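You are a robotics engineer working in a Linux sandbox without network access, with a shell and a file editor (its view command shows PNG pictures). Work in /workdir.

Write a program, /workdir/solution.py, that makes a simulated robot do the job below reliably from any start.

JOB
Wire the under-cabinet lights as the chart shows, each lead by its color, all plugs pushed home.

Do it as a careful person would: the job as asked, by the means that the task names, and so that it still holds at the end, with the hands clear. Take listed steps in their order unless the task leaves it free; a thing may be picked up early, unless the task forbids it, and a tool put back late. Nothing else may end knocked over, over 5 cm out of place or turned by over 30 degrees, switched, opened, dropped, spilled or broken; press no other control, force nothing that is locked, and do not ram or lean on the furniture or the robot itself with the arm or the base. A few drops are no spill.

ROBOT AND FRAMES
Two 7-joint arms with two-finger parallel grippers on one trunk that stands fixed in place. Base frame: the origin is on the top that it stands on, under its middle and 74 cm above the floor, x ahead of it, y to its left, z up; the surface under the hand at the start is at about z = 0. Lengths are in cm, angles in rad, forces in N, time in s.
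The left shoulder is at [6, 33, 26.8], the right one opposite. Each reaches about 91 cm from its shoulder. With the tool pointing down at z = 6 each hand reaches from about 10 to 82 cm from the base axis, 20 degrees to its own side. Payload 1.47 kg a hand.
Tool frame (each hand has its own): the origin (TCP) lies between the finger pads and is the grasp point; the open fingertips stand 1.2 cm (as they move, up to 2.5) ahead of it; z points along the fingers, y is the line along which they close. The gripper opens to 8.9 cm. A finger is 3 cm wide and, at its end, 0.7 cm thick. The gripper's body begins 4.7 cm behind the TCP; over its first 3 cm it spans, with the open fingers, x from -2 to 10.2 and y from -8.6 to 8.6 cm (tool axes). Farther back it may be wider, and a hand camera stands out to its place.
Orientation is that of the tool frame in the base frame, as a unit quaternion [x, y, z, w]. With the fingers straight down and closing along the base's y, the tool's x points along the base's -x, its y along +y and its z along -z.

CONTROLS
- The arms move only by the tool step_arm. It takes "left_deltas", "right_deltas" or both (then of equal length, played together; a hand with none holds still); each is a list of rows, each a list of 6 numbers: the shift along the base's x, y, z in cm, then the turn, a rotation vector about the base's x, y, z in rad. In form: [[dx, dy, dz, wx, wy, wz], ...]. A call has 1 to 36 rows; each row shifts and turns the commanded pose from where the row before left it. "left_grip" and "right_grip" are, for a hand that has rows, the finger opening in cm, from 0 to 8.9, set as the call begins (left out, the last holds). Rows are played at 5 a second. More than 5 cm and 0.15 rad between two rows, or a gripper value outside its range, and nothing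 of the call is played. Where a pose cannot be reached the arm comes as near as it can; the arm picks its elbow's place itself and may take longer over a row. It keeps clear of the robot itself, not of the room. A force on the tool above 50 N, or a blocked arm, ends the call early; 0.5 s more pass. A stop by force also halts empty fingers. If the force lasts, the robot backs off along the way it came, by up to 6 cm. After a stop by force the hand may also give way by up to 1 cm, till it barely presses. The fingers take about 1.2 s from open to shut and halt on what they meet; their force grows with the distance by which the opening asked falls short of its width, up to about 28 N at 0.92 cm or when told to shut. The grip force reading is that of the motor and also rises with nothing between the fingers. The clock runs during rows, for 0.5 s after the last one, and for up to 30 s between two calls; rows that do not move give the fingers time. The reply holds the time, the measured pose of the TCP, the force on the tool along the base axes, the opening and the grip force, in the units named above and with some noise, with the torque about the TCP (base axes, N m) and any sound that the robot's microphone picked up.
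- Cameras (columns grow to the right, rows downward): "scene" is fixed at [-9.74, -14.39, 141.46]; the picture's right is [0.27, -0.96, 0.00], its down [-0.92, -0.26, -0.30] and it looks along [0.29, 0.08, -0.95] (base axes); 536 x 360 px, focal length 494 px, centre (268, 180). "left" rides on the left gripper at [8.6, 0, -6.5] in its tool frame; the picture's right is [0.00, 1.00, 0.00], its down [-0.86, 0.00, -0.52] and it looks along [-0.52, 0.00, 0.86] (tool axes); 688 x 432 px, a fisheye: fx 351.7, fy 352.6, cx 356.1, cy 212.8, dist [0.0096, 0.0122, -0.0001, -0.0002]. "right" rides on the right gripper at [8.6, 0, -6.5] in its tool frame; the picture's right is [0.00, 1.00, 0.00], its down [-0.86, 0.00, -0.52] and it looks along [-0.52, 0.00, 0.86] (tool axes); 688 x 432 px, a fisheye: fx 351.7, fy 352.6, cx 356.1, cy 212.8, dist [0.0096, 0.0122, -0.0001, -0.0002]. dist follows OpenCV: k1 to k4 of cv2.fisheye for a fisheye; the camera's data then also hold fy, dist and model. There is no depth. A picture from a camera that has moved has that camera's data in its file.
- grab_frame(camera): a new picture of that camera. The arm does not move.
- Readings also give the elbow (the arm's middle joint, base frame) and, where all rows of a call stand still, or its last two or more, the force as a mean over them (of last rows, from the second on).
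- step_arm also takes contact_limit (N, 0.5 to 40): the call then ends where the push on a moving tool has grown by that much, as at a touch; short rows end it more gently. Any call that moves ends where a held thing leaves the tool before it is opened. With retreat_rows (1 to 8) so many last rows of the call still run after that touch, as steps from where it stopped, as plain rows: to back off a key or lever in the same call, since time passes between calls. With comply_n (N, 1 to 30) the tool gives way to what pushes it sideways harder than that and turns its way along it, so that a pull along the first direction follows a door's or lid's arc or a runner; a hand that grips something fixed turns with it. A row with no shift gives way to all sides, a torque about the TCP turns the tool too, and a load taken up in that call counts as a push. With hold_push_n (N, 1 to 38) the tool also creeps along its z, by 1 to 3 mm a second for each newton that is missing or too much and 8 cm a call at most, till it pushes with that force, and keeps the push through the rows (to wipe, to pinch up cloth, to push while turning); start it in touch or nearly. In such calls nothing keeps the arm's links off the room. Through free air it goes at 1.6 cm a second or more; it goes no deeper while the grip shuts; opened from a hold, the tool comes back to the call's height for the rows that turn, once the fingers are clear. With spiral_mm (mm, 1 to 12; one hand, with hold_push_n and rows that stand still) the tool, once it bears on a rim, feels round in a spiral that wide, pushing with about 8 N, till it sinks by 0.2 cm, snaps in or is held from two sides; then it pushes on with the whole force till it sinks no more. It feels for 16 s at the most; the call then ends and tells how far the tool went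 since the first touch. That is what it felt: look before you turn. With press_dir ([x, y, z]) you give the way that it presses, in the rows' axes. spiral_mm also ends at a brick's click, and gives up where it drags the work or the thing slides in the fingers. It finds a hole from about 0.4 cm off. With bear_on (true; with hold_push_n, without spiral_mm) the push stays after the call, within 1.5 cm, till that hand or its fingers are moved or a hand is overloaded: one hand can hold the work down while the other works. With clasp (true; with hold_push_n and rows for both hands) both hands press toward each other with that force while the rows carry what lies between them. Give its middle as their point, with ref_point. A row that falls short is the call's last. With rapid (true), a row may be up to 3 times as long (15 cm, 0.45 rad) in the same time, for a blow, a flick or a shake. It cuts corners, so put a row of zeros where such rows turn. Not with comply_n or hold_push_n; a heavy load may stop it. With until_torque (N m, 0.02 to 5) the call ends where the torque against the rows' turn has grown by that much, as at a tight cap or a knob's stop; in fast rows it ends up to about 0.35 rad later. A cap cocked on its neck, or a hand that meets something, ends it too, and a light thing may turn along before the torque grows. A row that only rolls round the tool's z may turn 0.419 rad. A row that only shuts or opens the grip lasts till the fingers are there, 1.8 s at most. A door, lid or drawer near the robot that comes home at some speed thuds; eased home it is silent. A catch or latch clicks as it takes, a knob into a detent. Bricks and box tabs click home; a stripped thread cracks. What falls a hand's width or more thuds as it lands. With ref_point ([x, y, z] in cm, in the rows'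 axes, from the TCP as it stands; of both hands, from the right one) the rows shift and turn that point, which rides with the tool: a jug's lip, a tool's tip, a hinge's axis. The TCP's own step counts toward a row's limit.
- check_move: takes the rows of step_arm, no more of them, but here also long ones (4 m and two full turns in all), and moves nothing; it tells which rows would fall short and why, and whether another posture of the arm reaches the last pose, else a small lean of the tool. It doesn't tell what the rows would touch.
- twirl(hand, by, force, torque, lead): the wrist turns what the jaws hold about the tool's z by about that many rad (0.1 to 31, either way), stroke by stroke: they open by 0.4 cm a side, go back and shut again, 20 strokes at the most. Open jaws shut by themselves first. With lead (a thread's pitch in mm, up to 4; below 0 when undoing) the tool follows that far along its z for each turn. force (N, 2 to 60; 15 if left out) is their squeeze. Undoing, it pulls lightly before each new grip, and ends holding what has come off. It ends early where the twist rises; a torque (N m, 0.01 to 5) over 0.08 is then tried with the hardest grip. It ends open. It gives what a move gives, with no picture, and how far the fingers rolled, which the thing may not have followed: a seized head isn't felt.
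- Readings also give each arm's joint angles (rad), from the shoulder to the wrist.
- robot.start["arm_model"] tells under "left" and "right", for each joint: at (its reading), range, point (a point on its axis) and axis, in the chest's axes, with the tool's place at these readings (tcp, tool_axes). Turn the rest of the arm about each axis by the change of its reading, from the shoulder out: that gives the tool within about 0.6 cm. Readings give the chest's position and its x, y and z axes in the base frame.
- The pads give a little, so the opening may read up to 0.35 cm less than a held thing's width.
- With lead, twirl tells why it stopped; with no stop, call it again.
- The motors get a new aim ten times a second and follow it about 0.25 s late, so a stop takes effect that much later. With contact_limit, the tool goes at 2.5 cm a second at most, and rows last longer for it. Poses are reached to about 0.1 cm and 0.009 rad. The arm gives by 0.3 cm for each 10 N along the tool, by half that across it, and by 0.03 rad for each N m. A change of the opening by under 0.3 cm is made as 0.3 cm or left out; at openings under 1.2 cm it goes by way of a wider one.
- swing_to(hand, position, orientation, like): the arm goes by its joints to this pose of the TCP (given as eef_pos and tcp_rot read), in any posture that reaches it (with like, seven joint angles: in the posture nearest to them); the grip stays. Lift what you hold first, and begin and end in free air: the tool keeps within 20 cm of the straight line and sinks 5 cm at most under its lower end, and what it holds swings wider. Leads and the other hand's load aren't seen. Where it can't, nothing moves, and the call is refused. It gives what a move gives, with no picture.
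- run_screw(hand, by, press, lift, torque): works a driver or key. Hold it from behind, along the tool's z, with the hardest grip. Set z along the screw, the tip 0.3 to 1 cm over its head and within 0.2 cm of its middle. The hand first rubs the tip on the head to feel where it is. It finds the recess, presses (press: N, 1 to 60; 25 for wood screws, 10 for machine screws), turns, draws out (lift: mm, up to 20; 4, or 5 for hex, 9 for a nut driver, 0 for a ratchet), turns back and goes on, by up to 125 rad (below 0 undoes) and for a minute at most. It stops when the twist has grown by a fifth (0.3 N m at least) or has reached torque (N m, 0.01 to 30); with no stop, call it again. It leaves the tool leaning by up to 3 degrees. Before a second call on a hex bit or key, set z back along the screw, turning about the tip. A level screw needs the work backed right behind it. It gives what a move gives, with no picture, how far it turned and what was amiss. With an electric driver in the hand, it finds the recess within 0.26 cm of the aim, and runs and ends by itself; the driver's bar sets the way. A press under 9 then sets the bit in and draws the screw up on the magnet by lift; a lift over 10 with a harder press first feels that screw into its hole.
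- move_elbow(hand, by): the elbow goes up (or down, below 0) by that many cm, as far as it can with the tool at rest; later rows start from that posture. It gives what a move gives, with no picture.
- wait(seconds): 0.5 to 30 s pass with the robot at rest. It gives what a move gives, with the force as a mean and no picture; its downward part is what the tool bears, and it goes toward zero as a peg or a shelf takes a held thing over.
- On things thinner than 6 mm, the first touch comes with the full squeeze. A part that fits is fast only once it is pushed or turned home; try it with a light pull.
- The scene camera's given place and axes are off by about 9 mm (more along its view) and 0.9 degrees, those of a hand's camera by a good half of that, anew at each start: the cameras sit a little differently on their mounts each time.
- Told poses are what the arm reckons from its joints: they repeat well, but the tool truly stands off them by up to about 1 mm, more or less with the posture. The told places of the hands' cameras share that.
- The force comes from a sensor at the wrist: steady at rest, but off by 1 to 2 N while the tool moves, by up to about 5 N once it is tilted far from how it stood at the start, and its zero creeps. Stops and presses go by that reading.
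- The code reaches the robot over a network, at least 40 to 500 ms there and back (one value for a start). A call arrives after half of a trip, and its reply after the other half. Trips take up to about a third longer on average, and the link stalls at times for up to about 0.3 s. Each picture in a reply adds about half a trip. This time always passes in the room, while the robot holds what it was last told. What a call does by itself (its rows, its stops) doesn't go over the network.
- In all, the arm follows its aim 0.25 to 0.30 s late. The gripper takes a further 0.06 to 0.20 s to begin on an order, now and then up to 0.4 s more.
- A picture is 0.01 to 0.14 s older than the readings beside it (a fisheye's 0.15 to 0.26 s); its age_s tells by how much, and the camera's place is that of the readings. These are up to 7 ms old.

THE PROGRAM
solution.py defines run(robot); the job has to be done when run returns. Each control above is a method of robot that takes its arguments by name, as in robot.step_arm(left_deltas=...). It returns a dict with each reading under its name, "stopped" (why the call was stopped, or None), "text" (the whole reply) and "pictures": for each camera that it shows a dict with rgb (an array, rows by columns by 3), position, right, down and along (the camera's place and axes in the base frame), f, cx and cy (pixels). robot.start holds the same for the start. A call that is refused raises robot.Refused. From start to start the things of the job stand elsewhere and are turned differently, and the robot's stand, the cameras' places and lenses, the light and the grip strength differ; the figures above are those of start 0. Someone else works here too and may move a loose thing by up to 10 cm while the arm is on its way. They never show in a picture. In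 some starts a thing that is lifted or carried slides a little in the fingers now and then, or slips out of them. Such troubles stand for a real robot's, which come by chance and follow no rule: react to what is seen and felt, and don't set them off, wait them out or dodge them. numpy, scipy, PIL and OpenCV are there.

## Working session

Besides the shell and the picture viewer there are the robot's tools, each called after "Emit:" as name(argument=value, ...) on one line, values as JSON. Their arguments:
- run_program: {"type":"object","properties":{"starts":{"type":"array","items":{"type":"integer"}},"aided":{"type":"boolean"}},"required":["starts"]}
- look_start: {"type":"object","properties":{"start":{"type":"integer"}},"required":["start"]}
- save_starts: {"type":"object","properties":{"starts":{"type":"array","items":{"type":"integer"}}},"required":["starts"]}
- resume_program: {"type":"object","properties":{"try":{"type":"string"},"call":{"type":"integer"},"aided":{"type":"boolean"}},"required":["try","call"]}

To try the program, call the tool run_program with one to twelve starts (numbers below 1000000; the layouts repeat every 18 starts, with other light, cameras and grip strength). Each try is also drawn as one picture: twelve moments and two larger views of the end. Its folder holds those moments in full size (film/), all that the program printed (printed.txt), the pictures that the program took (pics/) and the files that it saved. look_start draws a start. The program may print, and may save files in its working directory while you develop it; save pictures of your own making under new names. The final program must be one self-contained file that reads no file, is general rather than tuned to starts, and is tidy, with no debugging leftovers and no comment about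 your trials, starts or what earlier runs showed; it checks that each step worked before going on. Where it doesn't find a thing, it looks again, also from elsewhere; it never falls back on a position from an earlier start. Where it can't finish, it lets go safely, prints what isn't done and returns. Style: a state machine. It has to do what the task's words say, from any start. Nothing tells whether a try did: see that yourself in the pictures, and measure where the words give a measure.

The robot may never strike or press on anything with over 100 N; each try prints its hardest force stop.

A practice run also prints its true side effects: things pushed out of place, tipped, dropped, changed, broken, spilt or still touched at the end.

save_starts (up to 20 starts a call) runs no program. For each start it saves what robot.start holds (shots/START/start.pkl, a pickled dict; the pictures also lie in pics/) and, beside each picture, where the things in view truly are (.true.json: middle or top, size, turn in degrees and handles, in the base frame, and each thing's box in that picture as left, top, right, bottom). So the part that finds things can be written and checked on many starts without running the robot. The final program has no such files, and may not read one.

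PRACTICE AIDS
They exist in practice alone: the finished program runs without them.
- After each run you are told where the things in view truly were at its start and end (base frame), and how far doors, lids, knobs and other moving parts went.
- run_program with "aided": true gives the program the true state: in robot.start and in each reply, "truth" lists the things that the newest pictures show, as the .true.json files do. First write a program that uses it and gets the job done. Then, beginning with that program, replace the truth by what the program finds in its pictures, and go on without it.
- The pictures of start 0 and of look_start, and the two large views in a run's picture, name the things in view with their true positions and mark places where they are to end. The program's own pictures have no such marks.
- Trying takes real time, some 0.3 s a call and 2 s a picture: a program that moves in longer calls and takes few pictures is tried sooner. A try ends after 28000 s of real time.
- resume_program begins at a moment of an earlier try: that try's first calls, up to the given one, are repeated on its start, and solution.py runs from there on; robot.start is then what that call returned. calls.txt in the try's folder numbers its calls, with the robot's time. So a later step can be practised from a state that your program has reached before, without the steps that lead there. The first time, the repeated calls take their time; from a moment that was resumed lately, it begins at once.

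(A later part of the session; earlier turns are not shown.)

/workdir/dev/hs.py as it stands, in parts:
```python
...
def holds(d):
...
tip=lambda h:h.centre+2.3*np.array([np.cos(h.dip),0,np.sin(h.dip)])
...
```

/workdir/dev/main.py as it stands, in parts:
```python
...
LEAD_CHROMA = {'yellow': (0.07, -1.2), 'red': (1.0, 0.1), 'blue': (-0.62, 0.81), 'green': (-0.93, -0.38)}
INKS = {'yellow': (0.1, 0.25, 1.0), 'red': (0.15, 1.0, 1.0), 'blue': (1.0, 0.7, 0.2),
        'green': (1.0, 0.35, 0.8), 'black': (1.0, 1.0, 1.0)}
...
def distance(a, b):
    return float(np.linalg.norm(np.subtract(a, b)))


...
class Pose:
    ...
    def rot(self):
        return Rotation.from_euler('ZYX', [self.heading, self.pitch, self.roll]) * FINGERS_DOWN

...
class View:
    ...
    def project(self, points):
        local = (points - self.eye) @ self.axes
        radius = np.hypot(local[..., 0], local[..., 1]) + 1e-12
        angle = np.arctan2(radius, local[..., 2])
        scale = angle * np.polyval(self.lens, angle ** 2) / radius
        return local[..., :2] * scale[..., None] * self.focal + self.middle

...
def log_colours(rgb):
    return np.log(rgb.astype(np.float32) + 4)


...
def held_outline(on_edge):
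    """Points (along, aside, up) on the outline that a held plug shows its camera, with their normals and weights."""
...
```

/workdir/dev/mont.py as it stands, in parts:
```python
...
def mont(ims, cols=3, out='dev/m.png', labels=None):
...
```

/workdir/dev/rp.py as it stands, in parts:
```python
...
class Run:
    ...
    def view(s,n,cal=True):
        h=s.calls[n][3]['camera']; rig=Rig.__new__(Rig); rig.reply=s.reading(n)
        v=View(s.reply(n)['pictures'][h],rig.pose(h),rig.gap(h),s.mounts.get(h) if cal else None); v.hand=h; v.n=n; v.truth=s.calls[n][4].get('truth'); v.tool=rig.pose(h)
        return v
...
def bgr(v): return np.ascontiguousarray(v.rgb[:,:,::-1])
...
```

```bash
cd /workdir && sed -n 830,1240p dev/main.py
```

```text
        self.rig = Rig(robot)
        self.board = None
        self.colours = None         # what the chart asks for, socket by socket
        self.sockets = []
        self.rounds = 0
        self.misses = 0             # surveys in a row that showed no loose plug
        self.failures = []          # where grips went wrong
        self.hand = self.plug = self.socket = self.grip = self.hold = None
        self.holding = False
        self.pushes = 0
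        self.trouble = None

    def run(self):
        state = self.get_ready
        while state is not None:
            try:
                state = state()
            except self.rig.robot.Refused as refusal:
                self.trouble = f'a move was refused ({refusal})'
                state = None if state == self.finish else self.finish
        self.report()

    def give_up(self, trouble):
        self.trouble = trouble
        return self.finish

    def report(self):
        missing = [f'{socket.colour} in socket {number}' for number, socket in enumerate(self.sockets, 1)
                   if not socket.filled]
        if self.sockets and not missing:
            print(f'All {len(self.sockets)} plugs are home.')
        else:
            print(f'Not done: {", ".join(missing) or "no lead is plugged in"}; {self.trouble}.')

    # -------- helpers

    @staticmethod
    def parked(hand):
        return Pose(np.array([30.0, 56.0 * SIDE[hand], 26.0]), 0.0)

    def reach(self, hand, pose):
        """Go to a pose in free air, or as near as the arm gets, with the other hand out of the way."""
        goals = {hand: pose}
        other = OTHER_HAND[hand]
        if not self.rig.is_at(other, self.parked(other), 2.0):
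            goals[other] = self.parked(other)
        self.rig.move(goals)

    def look_from(self, hand, pose):
        self.reach(hand, pose)
        return self.rig.look(hand)

    def look_with_both(self, target, spread, away, heading, tilt):
        aside = spread * np.r_[unit(heading + np.pi / 2), 0.0]
        goals = {hand: camera_on(target + side * aside, away, heading, tilt) for hand, side in SIDE.items()}
        if not self.rig.move(goals, tolerance=1.0):
            for hand, goal in goals.items():
                if not self.rig.is_at(hand, goal, 1.0):
                    self.rig.swing(hand, goal)
        return [self.rig.look(hand) for hand in SIDE]

    def look_forward(self, hand, target, away, tilt):
        """A picture of target from the robot's side, as square to the board as the wrist allows."""
        for turn in np.arange(np.pi, 2.0, -0.1):
            pose = camera_on(target, away, self.board.heading - SIDE[hand] * turn, tilt)
            if 0 < -SIDE[hand] * pose.twist(hand) < WRIST_RANGE:
                break
        return self.look_from(hand, pose)

    def overview(self, variant):
        """Both hands' pictures of the bench before the board; the variants look from different places."""
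        back, spread, away = ((14, 17, 33), (20, 25, 36), (10, 12, 30), (24, 15, 42))[variant % 4]
        return self.look_with_both(self.board.point(-back, 0.0, 0.0), spread, away, self.board.heading, 0.34)

    def bench_map(self, view, centre, half, step, z=PLUG_RADIUS, without=None):
        solids = [prism(self.board.outline(), 0.0, self.sockets[0].pos[2] + 1.6)]
        solids += [prism(socket.plug_outline(), socket.pos[2] - 0.8, socket.pos[2] + 0.7)
                   for socket in self.sockets if socket.filled and socket is not without]
        return BenchMap(view, centre, half, step, z, solids)

    def open_sockets(self, colour):
        return [socket for socket in self.sockets if socket.colour == colour and not socket.filled]

    def hover(self, hand, point, heading, height):
        """The pose that shows point ahead of the fingers, raised where it would crowd the shoulder."""
        for height in height + np.arange(12):
            spot = point + (0.32 * height - CAMERA_MOUNT[0]) * unit(heading)
            pose = Pose(np.r_[spot, height + CAMERA_MOUNT[2]], heading)
            if distance(pose.pos + WRIST_LENGTH * UP, np.r_[SHOULDER[hand], SHOULDER_Z]) > REACH[0]:
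                break
        return pose

    def crowding(self, grip):
        """The area by which the knuckles would reach over the board, or over a seated plug and its stiff cord."""
        knuckles = rectangle(grip.point, grip.heading, -FINGER_HALF_WIDTH, FINGER_HALF_WIDTH,
                             grip.opening / 2 + KNUCKLE_THICKNESS).astype(np.float32)
        raised = [self.board.outline()] + [socket.plug_outline(2.7) for socket in self.sockets if socket.filled]
        return sum(cv2.intersectConvexConvex(knuckles, outline.astype(np.float32))[0] for outline in raised)

    def best_grip(self, plug, socket, hands):
        """The cheapest (hand, grip) for a plug, or None. Only a hand that reaches the socket has firm grips."""
        options = []
        for grip, hand in product(plug.map.grips(plug), hands):
            cost = grip.cost + 3.0 * self.crowding(grip)
            cost += 0.5 * sum(distance(grip.point, spot) < 1.0 for spot in self.failures)
            cost += 0.003 * sum(abs(distance(p, SHOULDER[hand]) - 38) for p in (grip.point, socket.pos[:2]))
            kind = 'body' if grip.kind == 'firm' else grip.kind
            if can_reach(hand, grip.point, grip.heading):
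                if can_reach(hand, socket.plug_centre(), socket.heading):
                    options.append((hand, replace(grip, cost=cost)))
                else:
                    options.append((hand, replace(grip, kind=kind, cost=cost + 1.0)))
            elif can_reach(hand, grip.point, grip.heading + np.pi):
                options.append((hand, replace(grip, kind=kind, flip=np.pi, cost=cost + 1.2)))
        return min(options, key=lambda option: option[1].cost, default=None)

    def covering(self, plug, socket, loose):
        """How many other loose plugs the cord would roughly come to lie on once this plug is home."""
        path = [socket.plug_centre(), socket.plug_centre() - 7 * unit(socket.heading),
                plug.centre - 14 * unit(plug.heading)]
        gaps = [min(distance_to_segment(other.centre, a, b) for a, b in zip(path, path[1:]))
                for other in loose if other is not plug]
        return sum(np.clip((4.5 - gap) / 2.5, 0, 1) for gap in gaps)

    def free_place(self, start, least_travel):
        """The pose in which to leave the held lead: plug in the open, facing the board. None if there is none."""
        grip, bench = self.grip, self.plug.map
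        room = bench.room(self.plug)
        anchors = [socket.pos[:2] for socket in self.sockets if socket.colour == self.plug.colour and socket.filled]
        ideal = self.socket.pos[:2] - 10 * unit(self.board.heading)
        takers = [hand for hand in SIDE if can_reach(hand, self.socket.plug_centre(), self.socket.heading)]
        places = []
        for travel, course in product(np.arange(least_travel, 15, 1.5), np.arange(24) * np.pi / 12):
            point = start + travel * unit(course)
            if grip.kind != 'cord':
                headings = self.board.heading + np.array([0.0, 0.8, -0.8, 1.6, -1.6])
            else:       # a plug trails behind a pulled cord
                headings = [course + np.pi] if abs(wrap(course + np.pi - grip.heading)) < 1.3 else []
            for heading in headings:
                centre = point - grip.along * unit(heading)
                if (can_reach(self.hand, point, heading + grip.flip) and self.board.depth(centre) < -5.5
                        and all(distance(centre, anchor) < CORD_REACH for anchor in anchors)):
                    clear = bench.lookup(room, centre + np.linspace(PIN_TIP, -6.7, 10)[:, None] * unit(heading))
                    merit = (min(clear[:6].min(), 3.0) + min(clear.min(), 0.7) - 0.04 * distance(centre, ideal)
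                             - 0.03 * travel - 0.4 * abs(wrap(heading - self.board.heading))
                             - 0.5 * sum(distance(point, spot) < 2.0 for spot in self.failures)
                             + 2.0 * any(can_reach(hand, centre - 2 * unit(heading), heading) for hand in takers))
                    places.append((merit, Pose(np.r_[point, grip.z], heading + grip.flip)))
        return max(places, key=lambda place: place[0], default=(0, None))[1]

    def holds_plug(self):
        return 1.0 < self.rig.gap(self.hand) < 1.8

    def close_on(self, pose):
        """Lower the open fingers to this pose and shut them; whether they hold what they were meant to."""
        self.rig.set_grip(self.hand, self.grip.opening)
        if self.rig.settle(self.hand, pose.at_height(pose.pos[2] + 3.8)) and self.rig.feel(self.hand, pose, 0.4):
            self.rig.set_grip(self.hand, 0.0)
            self.holding = 0.15 < self.rig.gap(self.hand) < 1.0 if self.grip.kind == 'cord' else self.holds_plug()
        return self.holding

    def held_colour(self, view):
        centre = view.tool.pos + view.tool.rot.apply(self.hold.centre)
        bench = self.bench_map(view, centre[:2], (7, 7), 0.1, centre[2])
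        body = bench.draw([rectangle(centre[:2], view.tool.heading, -1.0, 1.0, 0.4)])
        return max(bench.masks, key=lambda colour: bench.masks[colour][body].sum())

    def before_socket(self, gap):
        """The pose that holds the tip of the pin so far before the socket."""
        return self.hold.pose(self.socket.pos - gap * np.r_[unit(self.socket.heading), 0.0], self.socket.heading)

    def draw_back(self):
        """Draw the held plug straight out of its socket and away from the board."""
        popped = self.rig.popped
        self.rig.move({self.hand: self.rig.pose(self.hand).advanced(-1.5)}, PULL_FORCE, 0.25)
        self.rig.popped = popped
        return self.rig.feel(self.hand, self.before_socket(3.0)) and self.holds_plug()

    def let_go(self):
        """Open the fingers, draw them out gently, and open them further before the hand leaves."""
        self.rig.set_grip(self.hand, max(self.rig.gap(self.hand) + 1.2, self.grip.opening))
        self.holding = False
        pose = self.rig.pose(self.hand)
        self.rig.feel(self.hand, pose.at_height(pose.pos[2] + 2.5))
        self.rig.set_grip(self.hand, 4.5)
        self.rig.move({self.hand: pose.at_height(CARRY_Z + 3)}, stride=1.5)

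    def looks_home(self, view, socket):
        """Whether a plug of the right colour shows at the socket, with its body ending where it does when home."""
        bench = self.bench_map(view, socket.plug_centre(), (8, 8), 0.05, socket.pos[2] + 0.5, without=socket)
        along, aside = np.meshgrid([0.0, -0.3, -0.6, -0.9, -BODY_HALF - 0.35], np.arange(-0.9, 0.91, 0.05))
        points = socket.plug_centre() + np.dstack([along, aside]) @ [unit(socket.heading + a) for a in (0, np.pi / 2)]
        *body, sleeve = 0.05 * bench.lookup(bench.masks[socket.colour].astype(np.float32), points).sum(0)
        return min(body) > PLUG_RADIUS and 0.2 < sleeve < 0.75 * max(body)

    # -------- states: getting to know the work

    def get_ready(self):
        for hand in SIDE:
            self.rig.set_grip(hand, WIDE_OPEN)
        arrived = [self.rig.swing(hand, self.parked(hand)) for hand in SIDE]
        for hand, there in zip(SIDE, arrived):
            if not there and not self.rig.swing(hand, self.parked(hand)):
                return self.give_up(f'the {hand} arm is blocked')
        return self.locate_board

    def locate_board(self):
        for x, spread, away in ((31, 22, 46), (38, 18, 44), (25, 26, 48)):
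            self.board = find_board(self.look_with_both(np.array([x, 0.0, 0.0]), spread, away, 0.0, 0.2))
            if self.board is not None:
                return self.calibrate_cameras
        return self.give_up('the board is not to be seen')

    def calibrate_cameras(self):
        for (hand, side), left in product(SIDE.items(), (18, 8, 26)):
            if self.rig.mounts.get(hand) is None:
                anchor = self.board.point(0.0, side * left, 3.0)
                views = [self.look_from(hand, camera_on(anchor, away, self.board.heading - side * turn, tilt,
                                                        side * roll))
                         for away, turn, tilt, roll in CALIBRATION_VIEWS]
                self.rig.mounts[hand] = calibrate(views, anchor)
        if any(mount is None for mount in self.rig.mounts.values()):
            return self.give_up('the cameras could not be calibrated')
        return self.study_chart

    def study_chart(self):
        hand = 'left' if self.board.middle[1] < 0 else 'right'
        for left, z, away in ((0, 14, 38), (0, 17, 32), (-5, 12, 42), (5, 18, 42)):
            view = self.look_forward(hand, self.board.point(25.0, SIDE[hand] * left, z), away, 1.1)
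            self.colours = read_chart(view, self.board)
            if self.colours is not None:
                return self.locate_sockets
        return self.give_up('the chart could not be read')

    def locate_sockets(self):
        views = []
        for away, tilt, offset in ((18, 1.0, 0.0), (15, 0.95, 0.04), (21, 1.1, -0.04)):
            for (hand, side), share in product(SIDE.items(), (0.03, 0.16, 0.29, 0.42)):
                target = self.board.point(0.0, side * (share + offset) * self.board.length, 3.5)
                views.append(self.look_forward(hand, target, away, tilt))
            front = find_front(views, self.board)
            holes = front and find_holes(views, *front, len(self.colours))
            if holes:
                self.board = front[0]
                self.sockets = [Socket(hole, self.board.heading, colour) for hole, colour in zip(holes, self.colours)]
                return self.survey
        return self.give_up('the sockets that the chart shows were not found')

    # -------- states: one plug

    def survey(self):
        """Choose the loose plug that is easiest to take and whose cord will cover the fewest others."""
        if self.rig.popped or all(socket.filled for socket in self.sockets):
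            return self.inspect
        self.rounds += 1
        if self.rounds > MAX_ROUNDS or self.misses > 5:
            return self.give_up('the plugs that are left could not be found or taken')
        near = 9.0
        far = self.board.middle[0] + 4
        maps = [self.bench_map(view, ((near + far) / 2, view.eye[1]), ((far - near) / 2, 42), 0.1)
                for view in self.overview(self.misses)]
        pairs = []
        for colour in dict.fromkeys(socket.colour for socket in self.sockets if not socket.filled):
            sockets = self.open_sockets(colour)
            plugs = distinct(plug for bench in maps for plug in bench.find_plugs(colour)
                             if abs(self.board.left(plug.centre)) < self.board.length / 2 + 17)[:len(sockets)]
            if len(plugs) < len(sockets):
                sockets = [min(sockets, key=lambda s: distance(s.pos[:2], plug.centre)) for plug in plugs]
            pairs += zip(sorted(plugs, key=lambda plug: -self.board.left(plug.centre)), sockets)
        plans = []
        for plug, socket in pairs:
            option = self.best_grip(plug, socket, SIDE)
            if option is not None:
                cost = (option[1].cost + 0.6 * self.covering(plug, socket, [p for p, _ in pairs])
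                        + 0.01 * distance(plug.centre, socket.pos[:2]))
                plans.append((cost, plug, socket, *option))
        if not plans:
            self.misses += 1
            return self.survey
        _, self.plug, self.socket, self.hand, self.grip = min(plans, key=lambda plan: plan[0])
        return self.approach

    def approach(self):
        """Look at the plug from close by, following it if it has moved, and settle the grip."""
        plug = self.plug
        for _ in range(3):
            point = (plug.centre + self.grip.point) / 2
            height = 16 + distance(plug.centre, self.grip.point)
            view = self.look_from(self.hand, self.hover(self.hand, point, self.grip.pose().heading, height))
            sightings = self.bench_map(view, point, (12, 12), 0.06).find_plugs(plug.colour)
            seen = min(sightings, key=lambda sighting: distance(sighting.centre, plug.centre), default=None)
            option = seen and distance(seen.centre, plug.centre) < 3 and self.best_grip(seen, self.socket, [self.hand])
            if not option:
                break
            self.grip = option[1]
            if distance(seen.centre, plug.centre) < 1.2 and abs(wrap(seen.heading - plug.heading)) < 0.5:
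                self.misses = 0
                return self.grasp
            plug = seen
        self.misses += 1
        self.failures.append(self.grip.point)
        return self.survey

    def grasp(self):
        if not self.close_on(self.grip.pose()):
            self.failures.append(self.grip.point)
            self.let_go()
            return self.survey
        self.hold, self.pushes = self.grip.hold(), 0
        return self.carry if self.grip.kind == 'firm' else self.pull_clear

    def carry(self):
        """Bring the plug before its socket and see how it sits in the fingers."""
        if all(self.rig.feel(self.hand, pose.at_height(CARRY_Z)) and self.holds_plug()
               for pose in (self.rig.pose(self.hand), self.before_socket(3.0))):
            view = self.rig.look(self.hand)
            self.hold = find_hold(view, self.hold)
            if self.hold and self.hold.fit_for_pushing() and self.held_colour(view) == self.socket.colour:
                return self.push_home
        self.failures.append(self.grip.point)
        return self.put_down

    def push_home(self):
        """Push until the plug snaps in; if it does not, draw it back and look at it again."""
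        self.pushes += 1
        if (self.rig.feel(self.hand, self.before_socket(2.5))
                and self.rig.settle(self.hand, self.before_socket(0.45)) and self.holds_plug()):
            self.rig.push(self.hand, self.socket.heading)
            if self.rig.heard('snap'):
                self.socket.filled = True
                self.let_go()
                return self.survey
        return self.carry if self.draw_back() and self.pushes < 3 else self.put_down

    def pull_clear(self):
        """Draw the lead out from under whatever lies on it and leave its plug in the open."""
        pose = self.rig.pose(self.hand)
        if self.grip.kind == 'cord':
            place = self.free_place(pose.pos[:2], 5.0)
            if place is not None:
                self.rig.feel(self.hand, place.at_height(GRIP_Z + 0.3))
            self.let_go()
            return self.survey
        away = np.sign(self.grip.along) * 3.0 * unit(self.grip.heading)
        if self.board.depth(pose.pos[:2] + away) < -3.0:
            self.rig.feel(self.hand, replace(pose, pos=pose.pos + np.r_[away, 0.3]))
        return self.put_down

    def put_down(self):
        """Lay the plug in a free place, to be taken afresh."""
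        if self.rig.gap(self.hand) > 0.15:
            pose = self.rig.pose(self.hand)
            if self.board.depth(pose.pos) > -5.5:
                back = (self.board.depth(pose.pos) + 5.5) * np.r_[unit(self.board.heading), 0.0]
                self.rig.feel(self.hand, replace(pose, pos=pose.pos - back))
            pose = self.rig.pose(self.hand)
            place = self.free_place(pose.pos[:2], 0.0)
            if place is not None and self.rig.feel(self.hand, pose.at_height(CARRY_Z - 1.5)):
                self.rig.feel(self.hand, place.at_height(CARRY_Z - 1.5))
            self.rig.feel(self.hand, self.rig.pose(self.hand).at_height(self.grip.z + 0.1), 0.4)
        self.let_go()
        return self.survey

    # -------- states: the end

    def inspect(self):
        """See that the plugs that were pushed in still stand home."""
        self.rounds += 1
        if self.rounds > 2 * MAX_ROUNDS:
            return self.give_up('the plugs keep coming out')
        for socket in self.sockets:
            socket.redone &= not self.rig.popped
        self.rig.popped = False
        views = self.overview(2)
        for socket in self.sockets:
            view = min(views, key=lambda view: distance(view.eye, socket.pos))
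            if socket.filled and not socket.redone and not self.looks_home(view, socket):
                bench = self.bench_map(view, socket.plug_centre(), (20, 20), 0.1)
                self.socket, self.plug = socket, Plug(socket.colour, socket.plug_centre(), socket.heading, 0.0, bench)
                return self.reseat
        return self.finish if all(socket.filled for socket in self.sockets) else self.survey

    def reseat(self):
        """Take a plug that does not look home out of its socket, to push it in anew."""
        socket = self.socket
        socket.filled, socket.redone = False, True
        self.hand = min(SIDE, key=lambda hand: distance(SHOULDER[hand], socket.pos[:2]))
        self.grip = Grip('firm', socket.plug_centre() - unit(socket.heading), socket.heading, -1.0, OPENING, GRIP_Z, 0)
        self.hold, self.pushes = self.grip.hold(), 0
        pose = self.grip.pose().at_height(socket.pos[2] + self.hold.centre[2])
        self.reach(self.hand, pose.at_height(CARRY_Z + 3))
        if self.close_on(pose):
            return self.carry if self.draw_back() else self.put_down
        self.let_go()
        return self.inspect

    def finish(self):
        if self.holding:
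            self.rig.feel(self.hand, self.rig.pose(self.hand).at_height(self.grip.z + 0.1), 0.4)
            self.let_go()
        self.rig.move({hand: self.parked(hand) for hand in SIDE})
        return None


def run(robot):
    Wiring(robot).run()
```

```bash
cd /workdir && cat dev/rp.py dev/ed.py dev/appendix.py dev/build.sh dev/hs.py dev/mont.py; ls runs runs/014_start33; nproc; free -g
```

```text
"""offline helpers: load a run, rebuild views and the Wiring object at any state"""
import sys,pickle,glob,os,time; sys.path.insert(0,'/workdir/dev')
import numpy as np, cv2
from main import *
import main
from mont import mont
np.set_printoptions(precision=2, suppress=True, linewidth=220)
class Run:
    def __init__(s,d):
        s.d=d if os.path.isdir(d) else glob.glob(f'/workdir/runs/{d}*')[0]
        s.log=pickle.load(open(s.d+'/log.pkl','rb'))
        s.calls={e[1]:e for e in s.log if e[0]=='call'}; s.states=[e for e in s.log if e[0]=='state']
        s.mounts=s.states[-1][5]['mounts']
        s.files=sorted((f for f in glob.glob(s.d+'/pics/*.png') if not os.path.basename(f).startswith('000')),key=lambda f:int(os.path.basename(f).split('_')[0]))
        s.frames=[n for n,e in s.calls.items() if e[2]=='grab_frame']
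        s.files=s.files[-len(s.frames):]
    def reading(s,n):
        while n not in s.calls or 'left_eef_pos' not in s.calls[n][4]: n-=1
        return s.calls[n][4]
    def reply(s,n):
        e=s.calls[n]; r=dict(e[4])
        if e[2]=='grab_frame':
            h=e[3]['camera']; r['pictures']={h:dict(r['pictures'][h],rgb=cv2.imread(s.files[s.frames.index(n)])[:,:,::-1])}
        return r
    def view(s,n,cal=True):
        h=s.calls[n][3]['camera']; rig=Rig.__new__(Rig); rig.reply=s.reading(n)
        v=View(s.reply(n)['pictures'][h],rig.pose(h),rig.gap(h),s.mounts.get(h) if cal else None); v.hand=h; v.n=n; v.truth=s.calls[n][4].get('truth'); v.tool=rig.pose(h)
        return v
    def views(s,i,cal=True):
        e=s.states[i]; return [s.view(n,cal) for n in s.frames if e[2]<n<=e[3]]
    def idx(s,name): return [i for i,e in enumerate(s.states) if e[1]==name]
    def wiring(s,i):
        "the object as it was after state i"
        d=s.states[i][5]; w=Wiring.__new__(Wiring); w.__dict__.update(d)
        w.board=Board(**d['board']); w.sockets=[Socket(k['pos'],k['heading'],k['colour'],k['filled']) for k in d['sockets']]
        if d['socket']: w.socket=[k for k in w.sockets if np.allclose(k.pos,d['socket']['pos'])][0]
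        if d['grip']: w.grip=Grip(**d['grip'])
        if d.get('hold'): w.hold=Hold(**d['hold'])
        if d['plug']: w.plug=Plug(**d['plug'],map=None)
        w.rig=Rig.__new__(Rig); w.rig.reply=s.reading(s.states[i][3]); w.rig.mounts=s.mounts
        return w
    def trace(s,a=0,b=None,calls=False):
        for i,e in list(enumerate(s.states))[a:b]:
            d=e[5]; g=d['grip']; x=''
            if e[1] in('survey','approach') and e[4] in('approach','grasp'): x=f"{d['hand']} {d['plug']['colour']} {d['plug']['centre']} h{d['plug']['heading']:.2f} sc{d['plug']['score']:.2f} ->y{d['socket']['pos'][1]:.1f} {g['kind']} {g['along']:.1f} z{g['z']:.2f} c{g['cost']:.2f}"
            print(i,e[1],f'[{e[2]}-{e[3]}]',e[4],x)
            if calls:
                for n in range(e[2]+1,e[3]+1):
                    if n in s.calls and s.calls[n][2]!='grab_frame':
                        c=s.calls[n]; r=c[4]; h=d['hand'] or 'left'
                        print('     ',n,r['time_s'],r[h+'_eef_pos'],'gap',r[h+'_finger_gap'],'F',r[h+'_contact_force'],(r['stopped'] or '')[:60],r.get('heard') or '')
def bgr(v): return np.ascontiguousarray(v.rgb[:,:,::-1])
PAL={'yellow':(0,220,255),'red':(0,0,255),'blue':(255,80,0),'green':(0,200,0),'black':(30,30,30)}
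def show_map(v,m,plugs=(),grips=(),scale=1,labels=True):
    grid=np.dstack([*np.meshgrid(m.origin[0]+m.step*np.arange(m.shape[0]),m.origin[1]+m.step*np.arange(m.shape[1]),indexing='ij'),np.full(m.shape,m.z)])
    im=v.sample(grid)[0][:,:,::-1].copy(); lab=np.full_like(im,190); lab[~m.seen]=(110,90,90); lab[m.metal]=255
    for c,k in m.masks.items(): lab[k]=PAL[c]
    out=[]
    for a in (im,lab) if labels else (im,):
        a=cv2.resize(a,None,fx=scale,fy=scale,interpolation=cv2.INTER_LINEAR)
        P=lambda x:np.round(((m.pixel(x)+.5)*scale-.5)*16).astype(np.int32)
        for p in plugs:
            cv2.polylines(a,[cv2.convexHull(P(m.silhouette(p.centre,p.heading,-1.3,1.3,.58,.5))),P(rectangle(p.centre,p.heading,1.3,2.3,.26))],True,(255,0,255),1,cv2.LINE_AA,4)
        for g in grips:
            for sd in (1,-1): cv2.polylines(a,[P(rectangle(g.point+sd*(g.opening/2+.4)*unit(g.heading+np.pi/2),g.heading,-1.5,1.5,.4))],True,(255,255,0),1,cv2.LINE_AA,4)
        out.append(np.ascontiguousarray(a[::-1,::-1]))
    return out
s=open('/workdir/dev/main.py').read()
def rep(a,b,n=1):
    global s
    assert s.count(a)==n,(s.count(a),a)
    s=s.replace(a,b)
def between(a,b,new):
    global s
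    i=s.index(a); j=s.index(b,i)
    s=s[:i]+new+s[j:]
def save(): open('/workdir/dev/main.py','w').write(s)


# ======== development harness (not part of the final program) ========
import pickle as _pickle, time as _time, traceback as _tb
np.set_printoptions(precision=2, suppress=True, linewidth=200)
_LOG = []
MAX_ROUNDS = 26
class _Rec:
    def __init__(s, robot):
        s._r = robot; s.start = robot.start; s.Refused = robot.Refused; s.n = 0
    def __getattr__(s, name):
        f = getattr(s._r, name)
        def call(**kw):
            s.n += 1
            try: r = f(**kw)
            except s.Refused as e:
                _LOG.append(('refused', s.n, name, str(e))); print('   refused', name, str(e)[:150]); raise
            q = {k: v for k, v in r.items() if k != 'pictures'}
            q['pictures'] = {c: {k: v for k, v in p.items() if k != 'rgb'} for c, p in (r.get('pictures') or {}).items()}
            _LOG.append(('call', s.n, name, kw, q))
            return r
        return call
_STATES = 'get_ready locate_board calibrate_cameras study_chart locate_sockets survey approach grasp carry push_home pull_clear put_down inspect reseat finish'.split()
def _snapshot(w):
    d = dict(w.__dict__); d.pop('rig'); d['mounts'] = dict(w.rig.mounts)
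    def plain(o):
        if hasattr(o, '__dataclass_fields__'): return {k: plain(v) for k, v in o.__dict__.items() if k != 'map'}
        if isinstance(o, (list, tuple)): return [plain(v) for v in o]
        if isinstance(o, dict): return {k: plain(v) for k, v in o.items()}
        return o
    return plain(d)
def _wrap(name):
    f = getattr(Wiring, name)
    def g(self):
        n0 = self.rig.robot.n; t = _time.process_time()
        nxt = f(self)
        _LOG.append(('state', name, n0, self.rig.robot.n, nxt.__name__ if nxt else None, _snapshot(self), _time.process_time() - t))
        return nxt
    g.__name__ = name
    setattr(Wiring, name, g)
for _n in _STATES:
    if hasattr(Wiring, _n): _wrap(_n)
def run(robot):
    try:
        Wiring(_Rec(robot)).run()
    except Exception:
        print(_tb.format_exc()[-900:])
    finally:
        _pickle.dump(_LOG, open('log.pkl', 'wb'))
        print(''.join({'survey': ' S', 'approach': 'a', 'grasp': 'g', 'carry': 'c', 'push_home': 'P', 'pull_clear': 'L', 'put_down': 'D', 'inspect': ' I', 'reseat': 'R'}.get(e[1], '.') for e in _LOG if e[0] == 'state'))
#!/bin/sh
cd /workdir; cat dev/main.py dev/appendix.py > solution.py; python -c "import ast;ast.parse(open('solution.py').read())"
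"hold estimate vs truth, push results"
import sys; sys.path.insert(0,'dev')
from rp import *
def holds(d):
    r=Run(d)
    for i in r.idx('carry'):
        e=r.states[i]; N=[n for n in r.frames if e[2]<n<=e[3]]
        if not N: continue
        w=r.wiring(i); w.rig.reply=r.reading(N[0]); pose=w.rig.pose(w.hand); nom=w.grip.hold()
        T=[t for t in r.calls[N[0]][4].get('truth') or [] if t['name']==w.plug.colour+' plug']
        T=min(T,key=lambda t:distance(t['centre'],pose.pos),default=None)
        tr=None if T is None else Hold(pose.rot.inv().apply(np.array(T['centre'])-pose.pos),np.radians(90-T['tilt'])-pose.pitch)
        yield r,i,N[0],w,nom,tr
tip=lambda h:h.centre+2.3*np.array([np.cos(h.dip),0,np.sin(h.dip)])
if __name__=='__main__':
  for d in sys.argv[1:]:
    E=[]
    for r,i,n,w,nom,tr in holds(d):
        nx=r.states[i+1]; res=''
        if nx[1]=='push_home':
            for k in range(nx[2]+1,nx[3]+1):
                if 'spiral_mm' in r.calls[k][3]: res=f"{r.calls[k][4].get('heard')} {r.calls[k][4]['time_s']-r.reading(k-1)['time_s']:.1f}s"
        if tr is None: continue
        if w.hold: E.append(np.r_[tip(w.hold)-tip(tr),np.degrees(w.hold.dip-tr.dip)])
        if not res.startswith('snap') or float(res.split()[1][:-1])>7 or abs(E[-1][2])>.17 or distance(tr.centre,nom.centre)>.45:
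            print('  ',i,n,w.hand[0],w.plug.colour[:3],'gap',w.rig.gap(w.hand),'true-nom',tr.centre-nom.centre,round(np.degrees(tr.dip)),'err',E[-1] if w.hold else None,nx[1],res)
    E=np.array(E); print(d,'sock',np.mean([s.pos for s in w.sockets],0)[[0,2]],'err',np.median(E,0),E.std(0))
import sys, cv2, numpy as np
def mont(ims, cols=3, out='dev/m.png', labels=None):
    h=max(i.shape[0] for i in ims); w=max(i.shape[1] for i in ims)
    rows=(len(ims)+cols-1)//cols
    M=np.zeros((rows*h,cols*w,3),np.uint8)
    for k,i in enumerate(ims):
        if i.ndim==2: i=np.dstack([i]*3)
        r,c=divmod(k,cols)
        M[r*h:r*h+i.shape[0],c*w:c*w+i.shape[1]]=i
        if labels: cv2.putText(M,str(labels[k]),(c*w+3,r*h+14),0,0.5,(0,255,255),1)
    cv2.imwrite(out,M)
if __name__=='__main__':
    fs=sys.argv[2:]
    mont([np.ascontiguousarray(cv2.imread(f)[::-1,::-1]) for f in fs],int(sys.argv[1]),labels=[f.split('/')[-1] for f in fs])
runs:
002_start1
003_start0
004_start10
004_start3
004_start5
004_start6
005_start3
006_start3
007_start3
009_start0
009_start3
010_start0
010_start3
011_start19
011_start22
011_start23
011_start28
012_start19
012_start20
012_start21
012_start23
012_start24
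012_start25
012_start26
012_start29
013_start24
014_start24
014_start26
014_start27
014_start30
014_start31
014_start32
014_start33
014_start34
014_start35
014_start36
014_start40
014_start46

runs/014_start33:
calls.txt
film
film.png
log.pkl
pics
printed.txt
solution.py
2
               total        used        free      shared  buff/cache   available
Mem:               3           0           3           0           0           3
Swap:              0           0           0
```

```bash
cd /workdir && python dev/hs.py 014_start36 014_start30 014_start33 2>&1 | cut -c1-220; cat dev/t2.py; ls -la dev/held.pkl
```

```text
   28 143 l yel gap 1.24 true-nom [ 0.08  0.   -0.07] 0 err [-0.06 -0.09  0.24 27.33] push_home None 17.8s
   30 152 l yel gap 1.24 true-nom [ 0.05 -0.08 -0.13] -4 err [-0.62 -0.07  1.99 52.98] put_down 
   35 171 l yel gap 1.24 true-nom [ 0.06  0.03 -0.03] 0 err [ 0.69 -0.15 -0.75  4.98] push_home None 18.0s
   37 179 l yel gap 1.24 true-nom [0.02 0.06 0.  ] 0 err [ 0.04 -0.18  0.11 40.06] put_down 
   42 198 r yel gap 1.24 true-nom [ 0.03  0.05 -0.07] -1 err [ 0.02 -0.08  0.11 34.98] put_down 
   47 218 l yel gap 1.24 true-nom [ 0.16 -0.04 -0.02] -2 err [ 0.07 -0.06  0.09 30.82] push_home None 8.4s
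   49 227 l yel gap 1.24 true-nom [ 0.19 -0.05 -0.19] -7 err [-0.96 -0.08  2.48 56.2 ] put_down 
   54 247 l yel gap 1.24 true-nom [ 0.2  -0.05 -0.12] -6 err [-0.58  0.01  0.87 37.8 ] put_down 
   59 266 r yel gap 1.24 true-nom [ 0.15  0.06 -0.14] -10 err [ 0.24 -0.1  -0.28 -1.29] push_home snap 4.6s
   64 285 l bla gap 1.24 true-nom [ 0.06 -0.04 -0.02] 0 err [ 0.34 -0.08 -0.35  2.01] push_home snap 6.4s
014_start36 sock [42.44  3.24] err [ 0.01 -0.08  0.08  1.23] [ 0.36  0.04  0.76 20.34]
   38 184 l blu gap 1.22 true-nom [ 0.13  0.02 -0.02] 0 err [ 0.25 -0.11 -0.25  3.38] push_home snap 6.1s
   53 243 l yel gap 1.22 true-nom [0.15 0.04 0.03] 0 err [-0.39 -0.12  0.67 20.11] push_home None 14.6s
   55 251 l yel gap 1.22 true-nom [0.17 0.02 0.03] -1 err [-0.13 -0.1   0.19  0.61] push_home snap 3.5s
014_start30 sock [42.44  3.16] err [-0.   -0.1   0.06 -0.11] [0.15 0.05 0.21 5.85]
   8 65 r red gap 1.24 true-nom [ 0.12  0.03 -0.09] 0 err [ 0.04 -0.04  0.05 -0.57] push_home snap 7.2s
   23 125 l yel gap 1.24 true-nom [ 0.01  0.02 -0.02] 0 err [ 0.06  0.03 -0.05 -1.83] push_home None 11.5s
   72 326 r gre gap 1.24 true-nom [ 0.06  0.01 -0.04] 0 err [ 0.    0.    0.05 -1.15] push_home snap 10.2s
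   77 347 l bla gap 1.24 true-nom [ 0.11 -0.01 -0.07] 0 err [-0.01  0.04  0.02 -1.03] push_home snap 9.5s
   119 504 r blu gap 1.24 true-nom [ 0.1   0.01 -0.08] 0 err [ 0.09 -0.01 -0.07 -1.15] push_home snap 9.9s
014_start33 sock [42.41  3.3 ] err [-0.01  0.01  0.03 -1.09] [0.05 0.03 0.07 0.67]
import sys; sys.path.insert(0,'dev')
from rp import *
D=pickle.load(open('dev/held.pkl','rb')); E=[]
main.HOLD_SCORE=0
for d,i,c,v,nom,tr,ph in D:
    t=time.time(); h=find_hold(v,Hold(nom)); t=time.time()-t
    tip=h.centre+2.3*np.array([np.cos(h.dip),0,np.sin(h.dip)]); tt=tr+2.3*np.array([np.cos(ph),0,np.sin(ph)])
    e=tip-tt; E.append([e@[np.cos(ph),0,np.sin(ph)],e[1],e@[-np.sin(ph),0,np.cos(ph)],np.degrees(h.dip-ph)])
    if not h.fit_for_pushing() or abs(E[-1][2])>.15: print(d[-1],i,c,round(v.gap,2),h.centre,round(np.degrees(h.dip)),h.fit_for_pushing(),np.array(E[-1]),round(t,2))
E=np.array(E); print(np.median(E,0),np.median(abs(E-np.median(E,0)),0)*1.48)
-rw-r--r-- 1 agent agent 69006433 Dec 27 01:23 dev/held.pkl
```

```bash
cd /workdir && cat > dev/h2.py <<'EOF'
"draw held pictures with fitted and true outline"
import sys; sys.path.insert(0,'dev')
from hs import *
def draw(v,holds,scale=5,size=45):
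    c=v.project(v.tool.pos+v.tool.rot.apply(holds[0][0].centre+[0.4,0,0])); x0,y0=int(c[0]-size),int(c[1]-size)
    im=cv2.resize(bgr(v)[y0:y0+2*size,x0:x0+2*size],None,fx=scale,fy=scale,interpolation=cv2.INTER_CUBIC)
    for h,col in holds[1:]:
        if h is None: continue
        pts,nr,w=held_outline(v.gap>1.45); al,asd,up=pts.T
        loc=np.c_[h.centre[0]+al*np.cos(h.dip)+up*np.sin(h.dip),h.centre[1]+asd,h.centre[2]+al*np.sin(h.dip)-up*np.cos(h.dip)]
        for p in v.project(v.tool.pos+loc@v.tool.rot.as_matrix().T):
            cv2.circle(im,tuple(np.round(((p-[x0,y0]+.5)*scale-.5)*16).astype(int)),32,col,-1,cv2.LINE_AA,4)
    return im
if __name__=='__main__':
    ims=[];lab=[]
    for d in sys.argv[1:]:
        for r,i,n,w,nom,tr in holds(d):
            if tr is None: continue
            if w.hold is None or distance(tip(w.hold),tip(tr))>.3:
                ims.append(draw(r.view(n),[(nom,0),(w.hold,(0,0,255)),(tr,(0,255,0))],4,50)); lab.append(f'{d[-2:]} {i}')
    print(len(ims)); mont(ims[:12],4,labels=lab)
EOF
python dev/h2.py 014_start36 014_start30 014_start33
```

```text
8
```

View /workdir/dev/m.png

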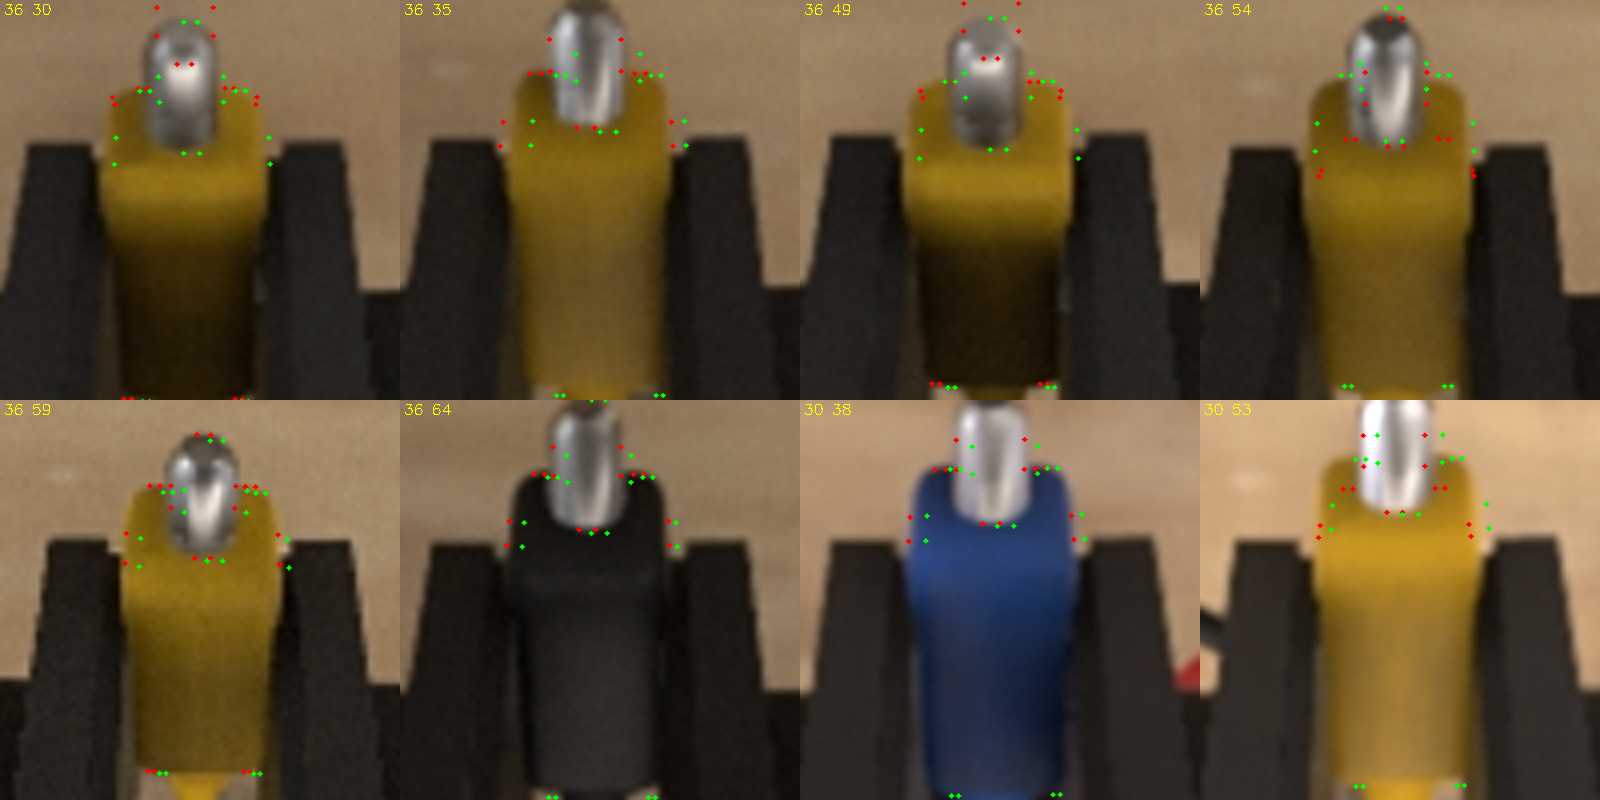

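```bash
cd /workdir && cat > dev/mkheld.py <<'EOF'
"dataset of held-plug pictures: list of (run,state,colour,view,nominal centre,true centre,true dip)"
import sys; sys.path.insert(0,'dev')
from hs import *
import glob
out=[]
old=pickle.load(open('dev/held.pkl','rb'))
def slim(v):
    v.truth=None; v.clear=None
    return v
for d,i,c,v,nom,tr,ph in old: out.append((d,i,c,slim(v),nom,tr,ph))
print(len(out), set(o[0] for o in out))
for d in sorted(glob.glob('runs/01[124]_*')):
    if os.path.basename(d) in set(o[0] for o in old): continue
    try:
        for r,i,n,w,nom,tr in holds(d):
            if tr is None: continue
            out.append((os.path.basename(d),i,w.plug.colour,slim(r.view(n)),nom.centre,tr.centre,tr.dip))
    except Exception as e: print(d,repr(e))
print(len(out)); pickle.dump(out,open('dev/held2.pkl','wb'))
E=np.array([np.r_[o[5]-o[4],np.degrees(o[6])] for o in out])
print(np.percentile(E,[0,1,5,25,50,75,95,99,100],axis=0))
for o,e in zip(out,E):
    if np.abs(e[:3]).max()>.35 or abs(e[3])>8: print(o[0],o[1],o[2],o[3].gap,e)
EOF
python dev/mkheld.py
```

```text
58 {'010_start3', '010_start0'}
309
[[-0.33 -0.13 -2.8  -9.89]
 [-0.08 -0.12 -0.41 -3.79]
 [-0.03 -0.08 -0.31 -1.31]
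 [ 0.04 -0.03 -0.09 -0.14]
 [ 0.1   0.   -0.05  0.  ]
 [ 0.16  0.03 -0.    0.23]
 [ 0.23  0.07  0.04 11.  ]
 [ 0.29  0.14  0.11 14.92]
 [ 0.52  0.14  0.21 24.  ]]
010_start3 68 blue 1.25 [ 0.05  0.05 -0.2  12.  ]
010_start3 116 blue 1.25 [-0.04  0.04 -0.45 24.  ]
010_start3 121 blue 1.25 [-0.01 -0.   -0.39 18.  ]
010_start3 126 blue 1.25 [ 0.04  0.02 -0.33 14.  ]
010_start3 136 blue 1.25 [-0.01 -0.   -0.24 11.  ]
010_start3 141 blue 1.25 [ 0.2  -0.03 -0.27 15.  ]
010_start3 143 blue 1.25 [ 0.14  0.01 -0.29 13.  ]
010_start3 149 blue 1.25 [ 0.12 -0.   -0.54 11.  ]
010_start3 154 blue 1.25 [ 0.06 -0.02 -0.3  13.  ]
010_start3 159 blue 1.25 [ 0.11 -0.03 -0.4  11.  ]
010_start3 164 blue 1.25 [ 0.06  0.03 -0.17 12.  ]
010_start3 169 blue 1.25 [ 0.1   0.04 -0.38 10.  ]
010_start3 174 blue 1.25 [ 0.15  0.04 -0.28 11.  ]
010_start3 179 blue 1.25 [ 0.08  0.01 -0.11  9.  ]
010_start3 181 blue 1.25 [ 0.1  -0.01 -0.17  9.  ]
010_start3 201 blue 1.2 [ 0.39 -0.05 -2.8   5.  ]
010_start3 206 blue 1.25 [ 0.19  0.03 -0.24 10.  ]
010_start3 211 blue 1.25 [ 0.04  0.03 -0.3   9.  ]
010_start3 237 blue 1.25 [ 0.13  0.06 -0.32 11.  ]
010_start3 239 blue 1.25 [ 0.08 -0.02 -0.27 12.  ]
010_start3 245 blue 1.25 [ 0.07  0.   -0.41 14.  ]
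010_start3 257 blue 1.25 [ 0.17  0.03 -0.33 14.  ]
010_start3 259 blue 1.25 [ 0.11  0.03 -0.38 13.  ]
010_start3 264 blue 1.25 [ 0.14 -0.03 -0.37 14.  ]
010_start3 266 blue 1.25 [ 0.18  0.03 -0.3  14.  ]
010_start3 271 blue 1.25 [ 0.15  0.04 -0.36 16.  ]
010_start3 276 blue 1.28 [ 0.2  -0.02 -0.37  9.  ]
010_start3 281 blue 1.25 [ 0.15 -0.04 -0.24  9.  ]
010_start3 283 blue 1.25 [ 0.14  0.05 -0.14  9.  ]
010_start3 289 blue 1.25 [ 0.16 -0.03 -0.2   9.  ]
010_start3 291 blue 1.25 [ 0.1 -0.  -0.2  9. ]
012_start25 38 blue 1.24 [ 0.52  0.14  0.02 -0.02]
014_start35 57 blue 1.26 [ 0.41  0.02 -0.15  1.34]
014_start36 59 yellow 1.24 [ 0.15  0.06 -0.14 -9.89]
```

```bash
cd /workdir && cat > dev/t3.py <<'EOF'
import sys; sys.path.insert(0,'dev')
from rp import *
D=pickle.load(open('dev/held2.pkl','rb'))
def feats(view,colour,centre):
    c=view.project(view.tool.pos+view.tool.rot.apply(centre)).astype(int)
    colours=cv2.GaussianBlur(log_colours(view.rgb),(0,0),0.7)
    contrast=colours-np.median(colours[c[1]-110:c[1]-10,c[0]-100:c[0]+100].reshape(-1,3),axis=0)
    chroma,light=contrast[...,[0,2]]-contrast[...,[1]],contrast.mean(-1)
    if colour=='black': own=np.clip(-light/0.9-0.1,0,1)
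    else:
        lead=np.array(LEAD_CHROMA[colour],np.float32); own=chroma@lead/(lead@lead)
        own=np.clip((own-(0.4 if colour=='blue' else 0.05))/0.5,0,1)
    metal=np.clip((chroma[...,1]-chroma[...,0])/0.3,0,1)*(1-own)
    return own,metal,c
if __name__=='__main__':
    rng=np.random.default_rng(int(sys.argv[1])); ims=[];lab=[]
    for col in INKS:
        L=[o for o in D if o[2]==col and not o[0].startswith('010')]
        for k in rng.choice(len(L),5,replace=False):
            o=L[k]; own,metal,c=feats(o[3],col,o[4]); sl=np.s_[c[1]-75:c[1]+55,c[0]-35:c[0]+35]
            f=(np.dstack([metal,metal*.5,own])*255).astype(np.uint8)
            ims.append(cv2.resize(np.hstack([bgr(o[3])[sl],f[sl]]),None,fx=2,fy=2)); lab.append(o[0][-2:]+' '+str(o[1]))
    mont(ims,5,labels=lab)
EOF
python dev/t3.py 0
```

```text
(no output)
```

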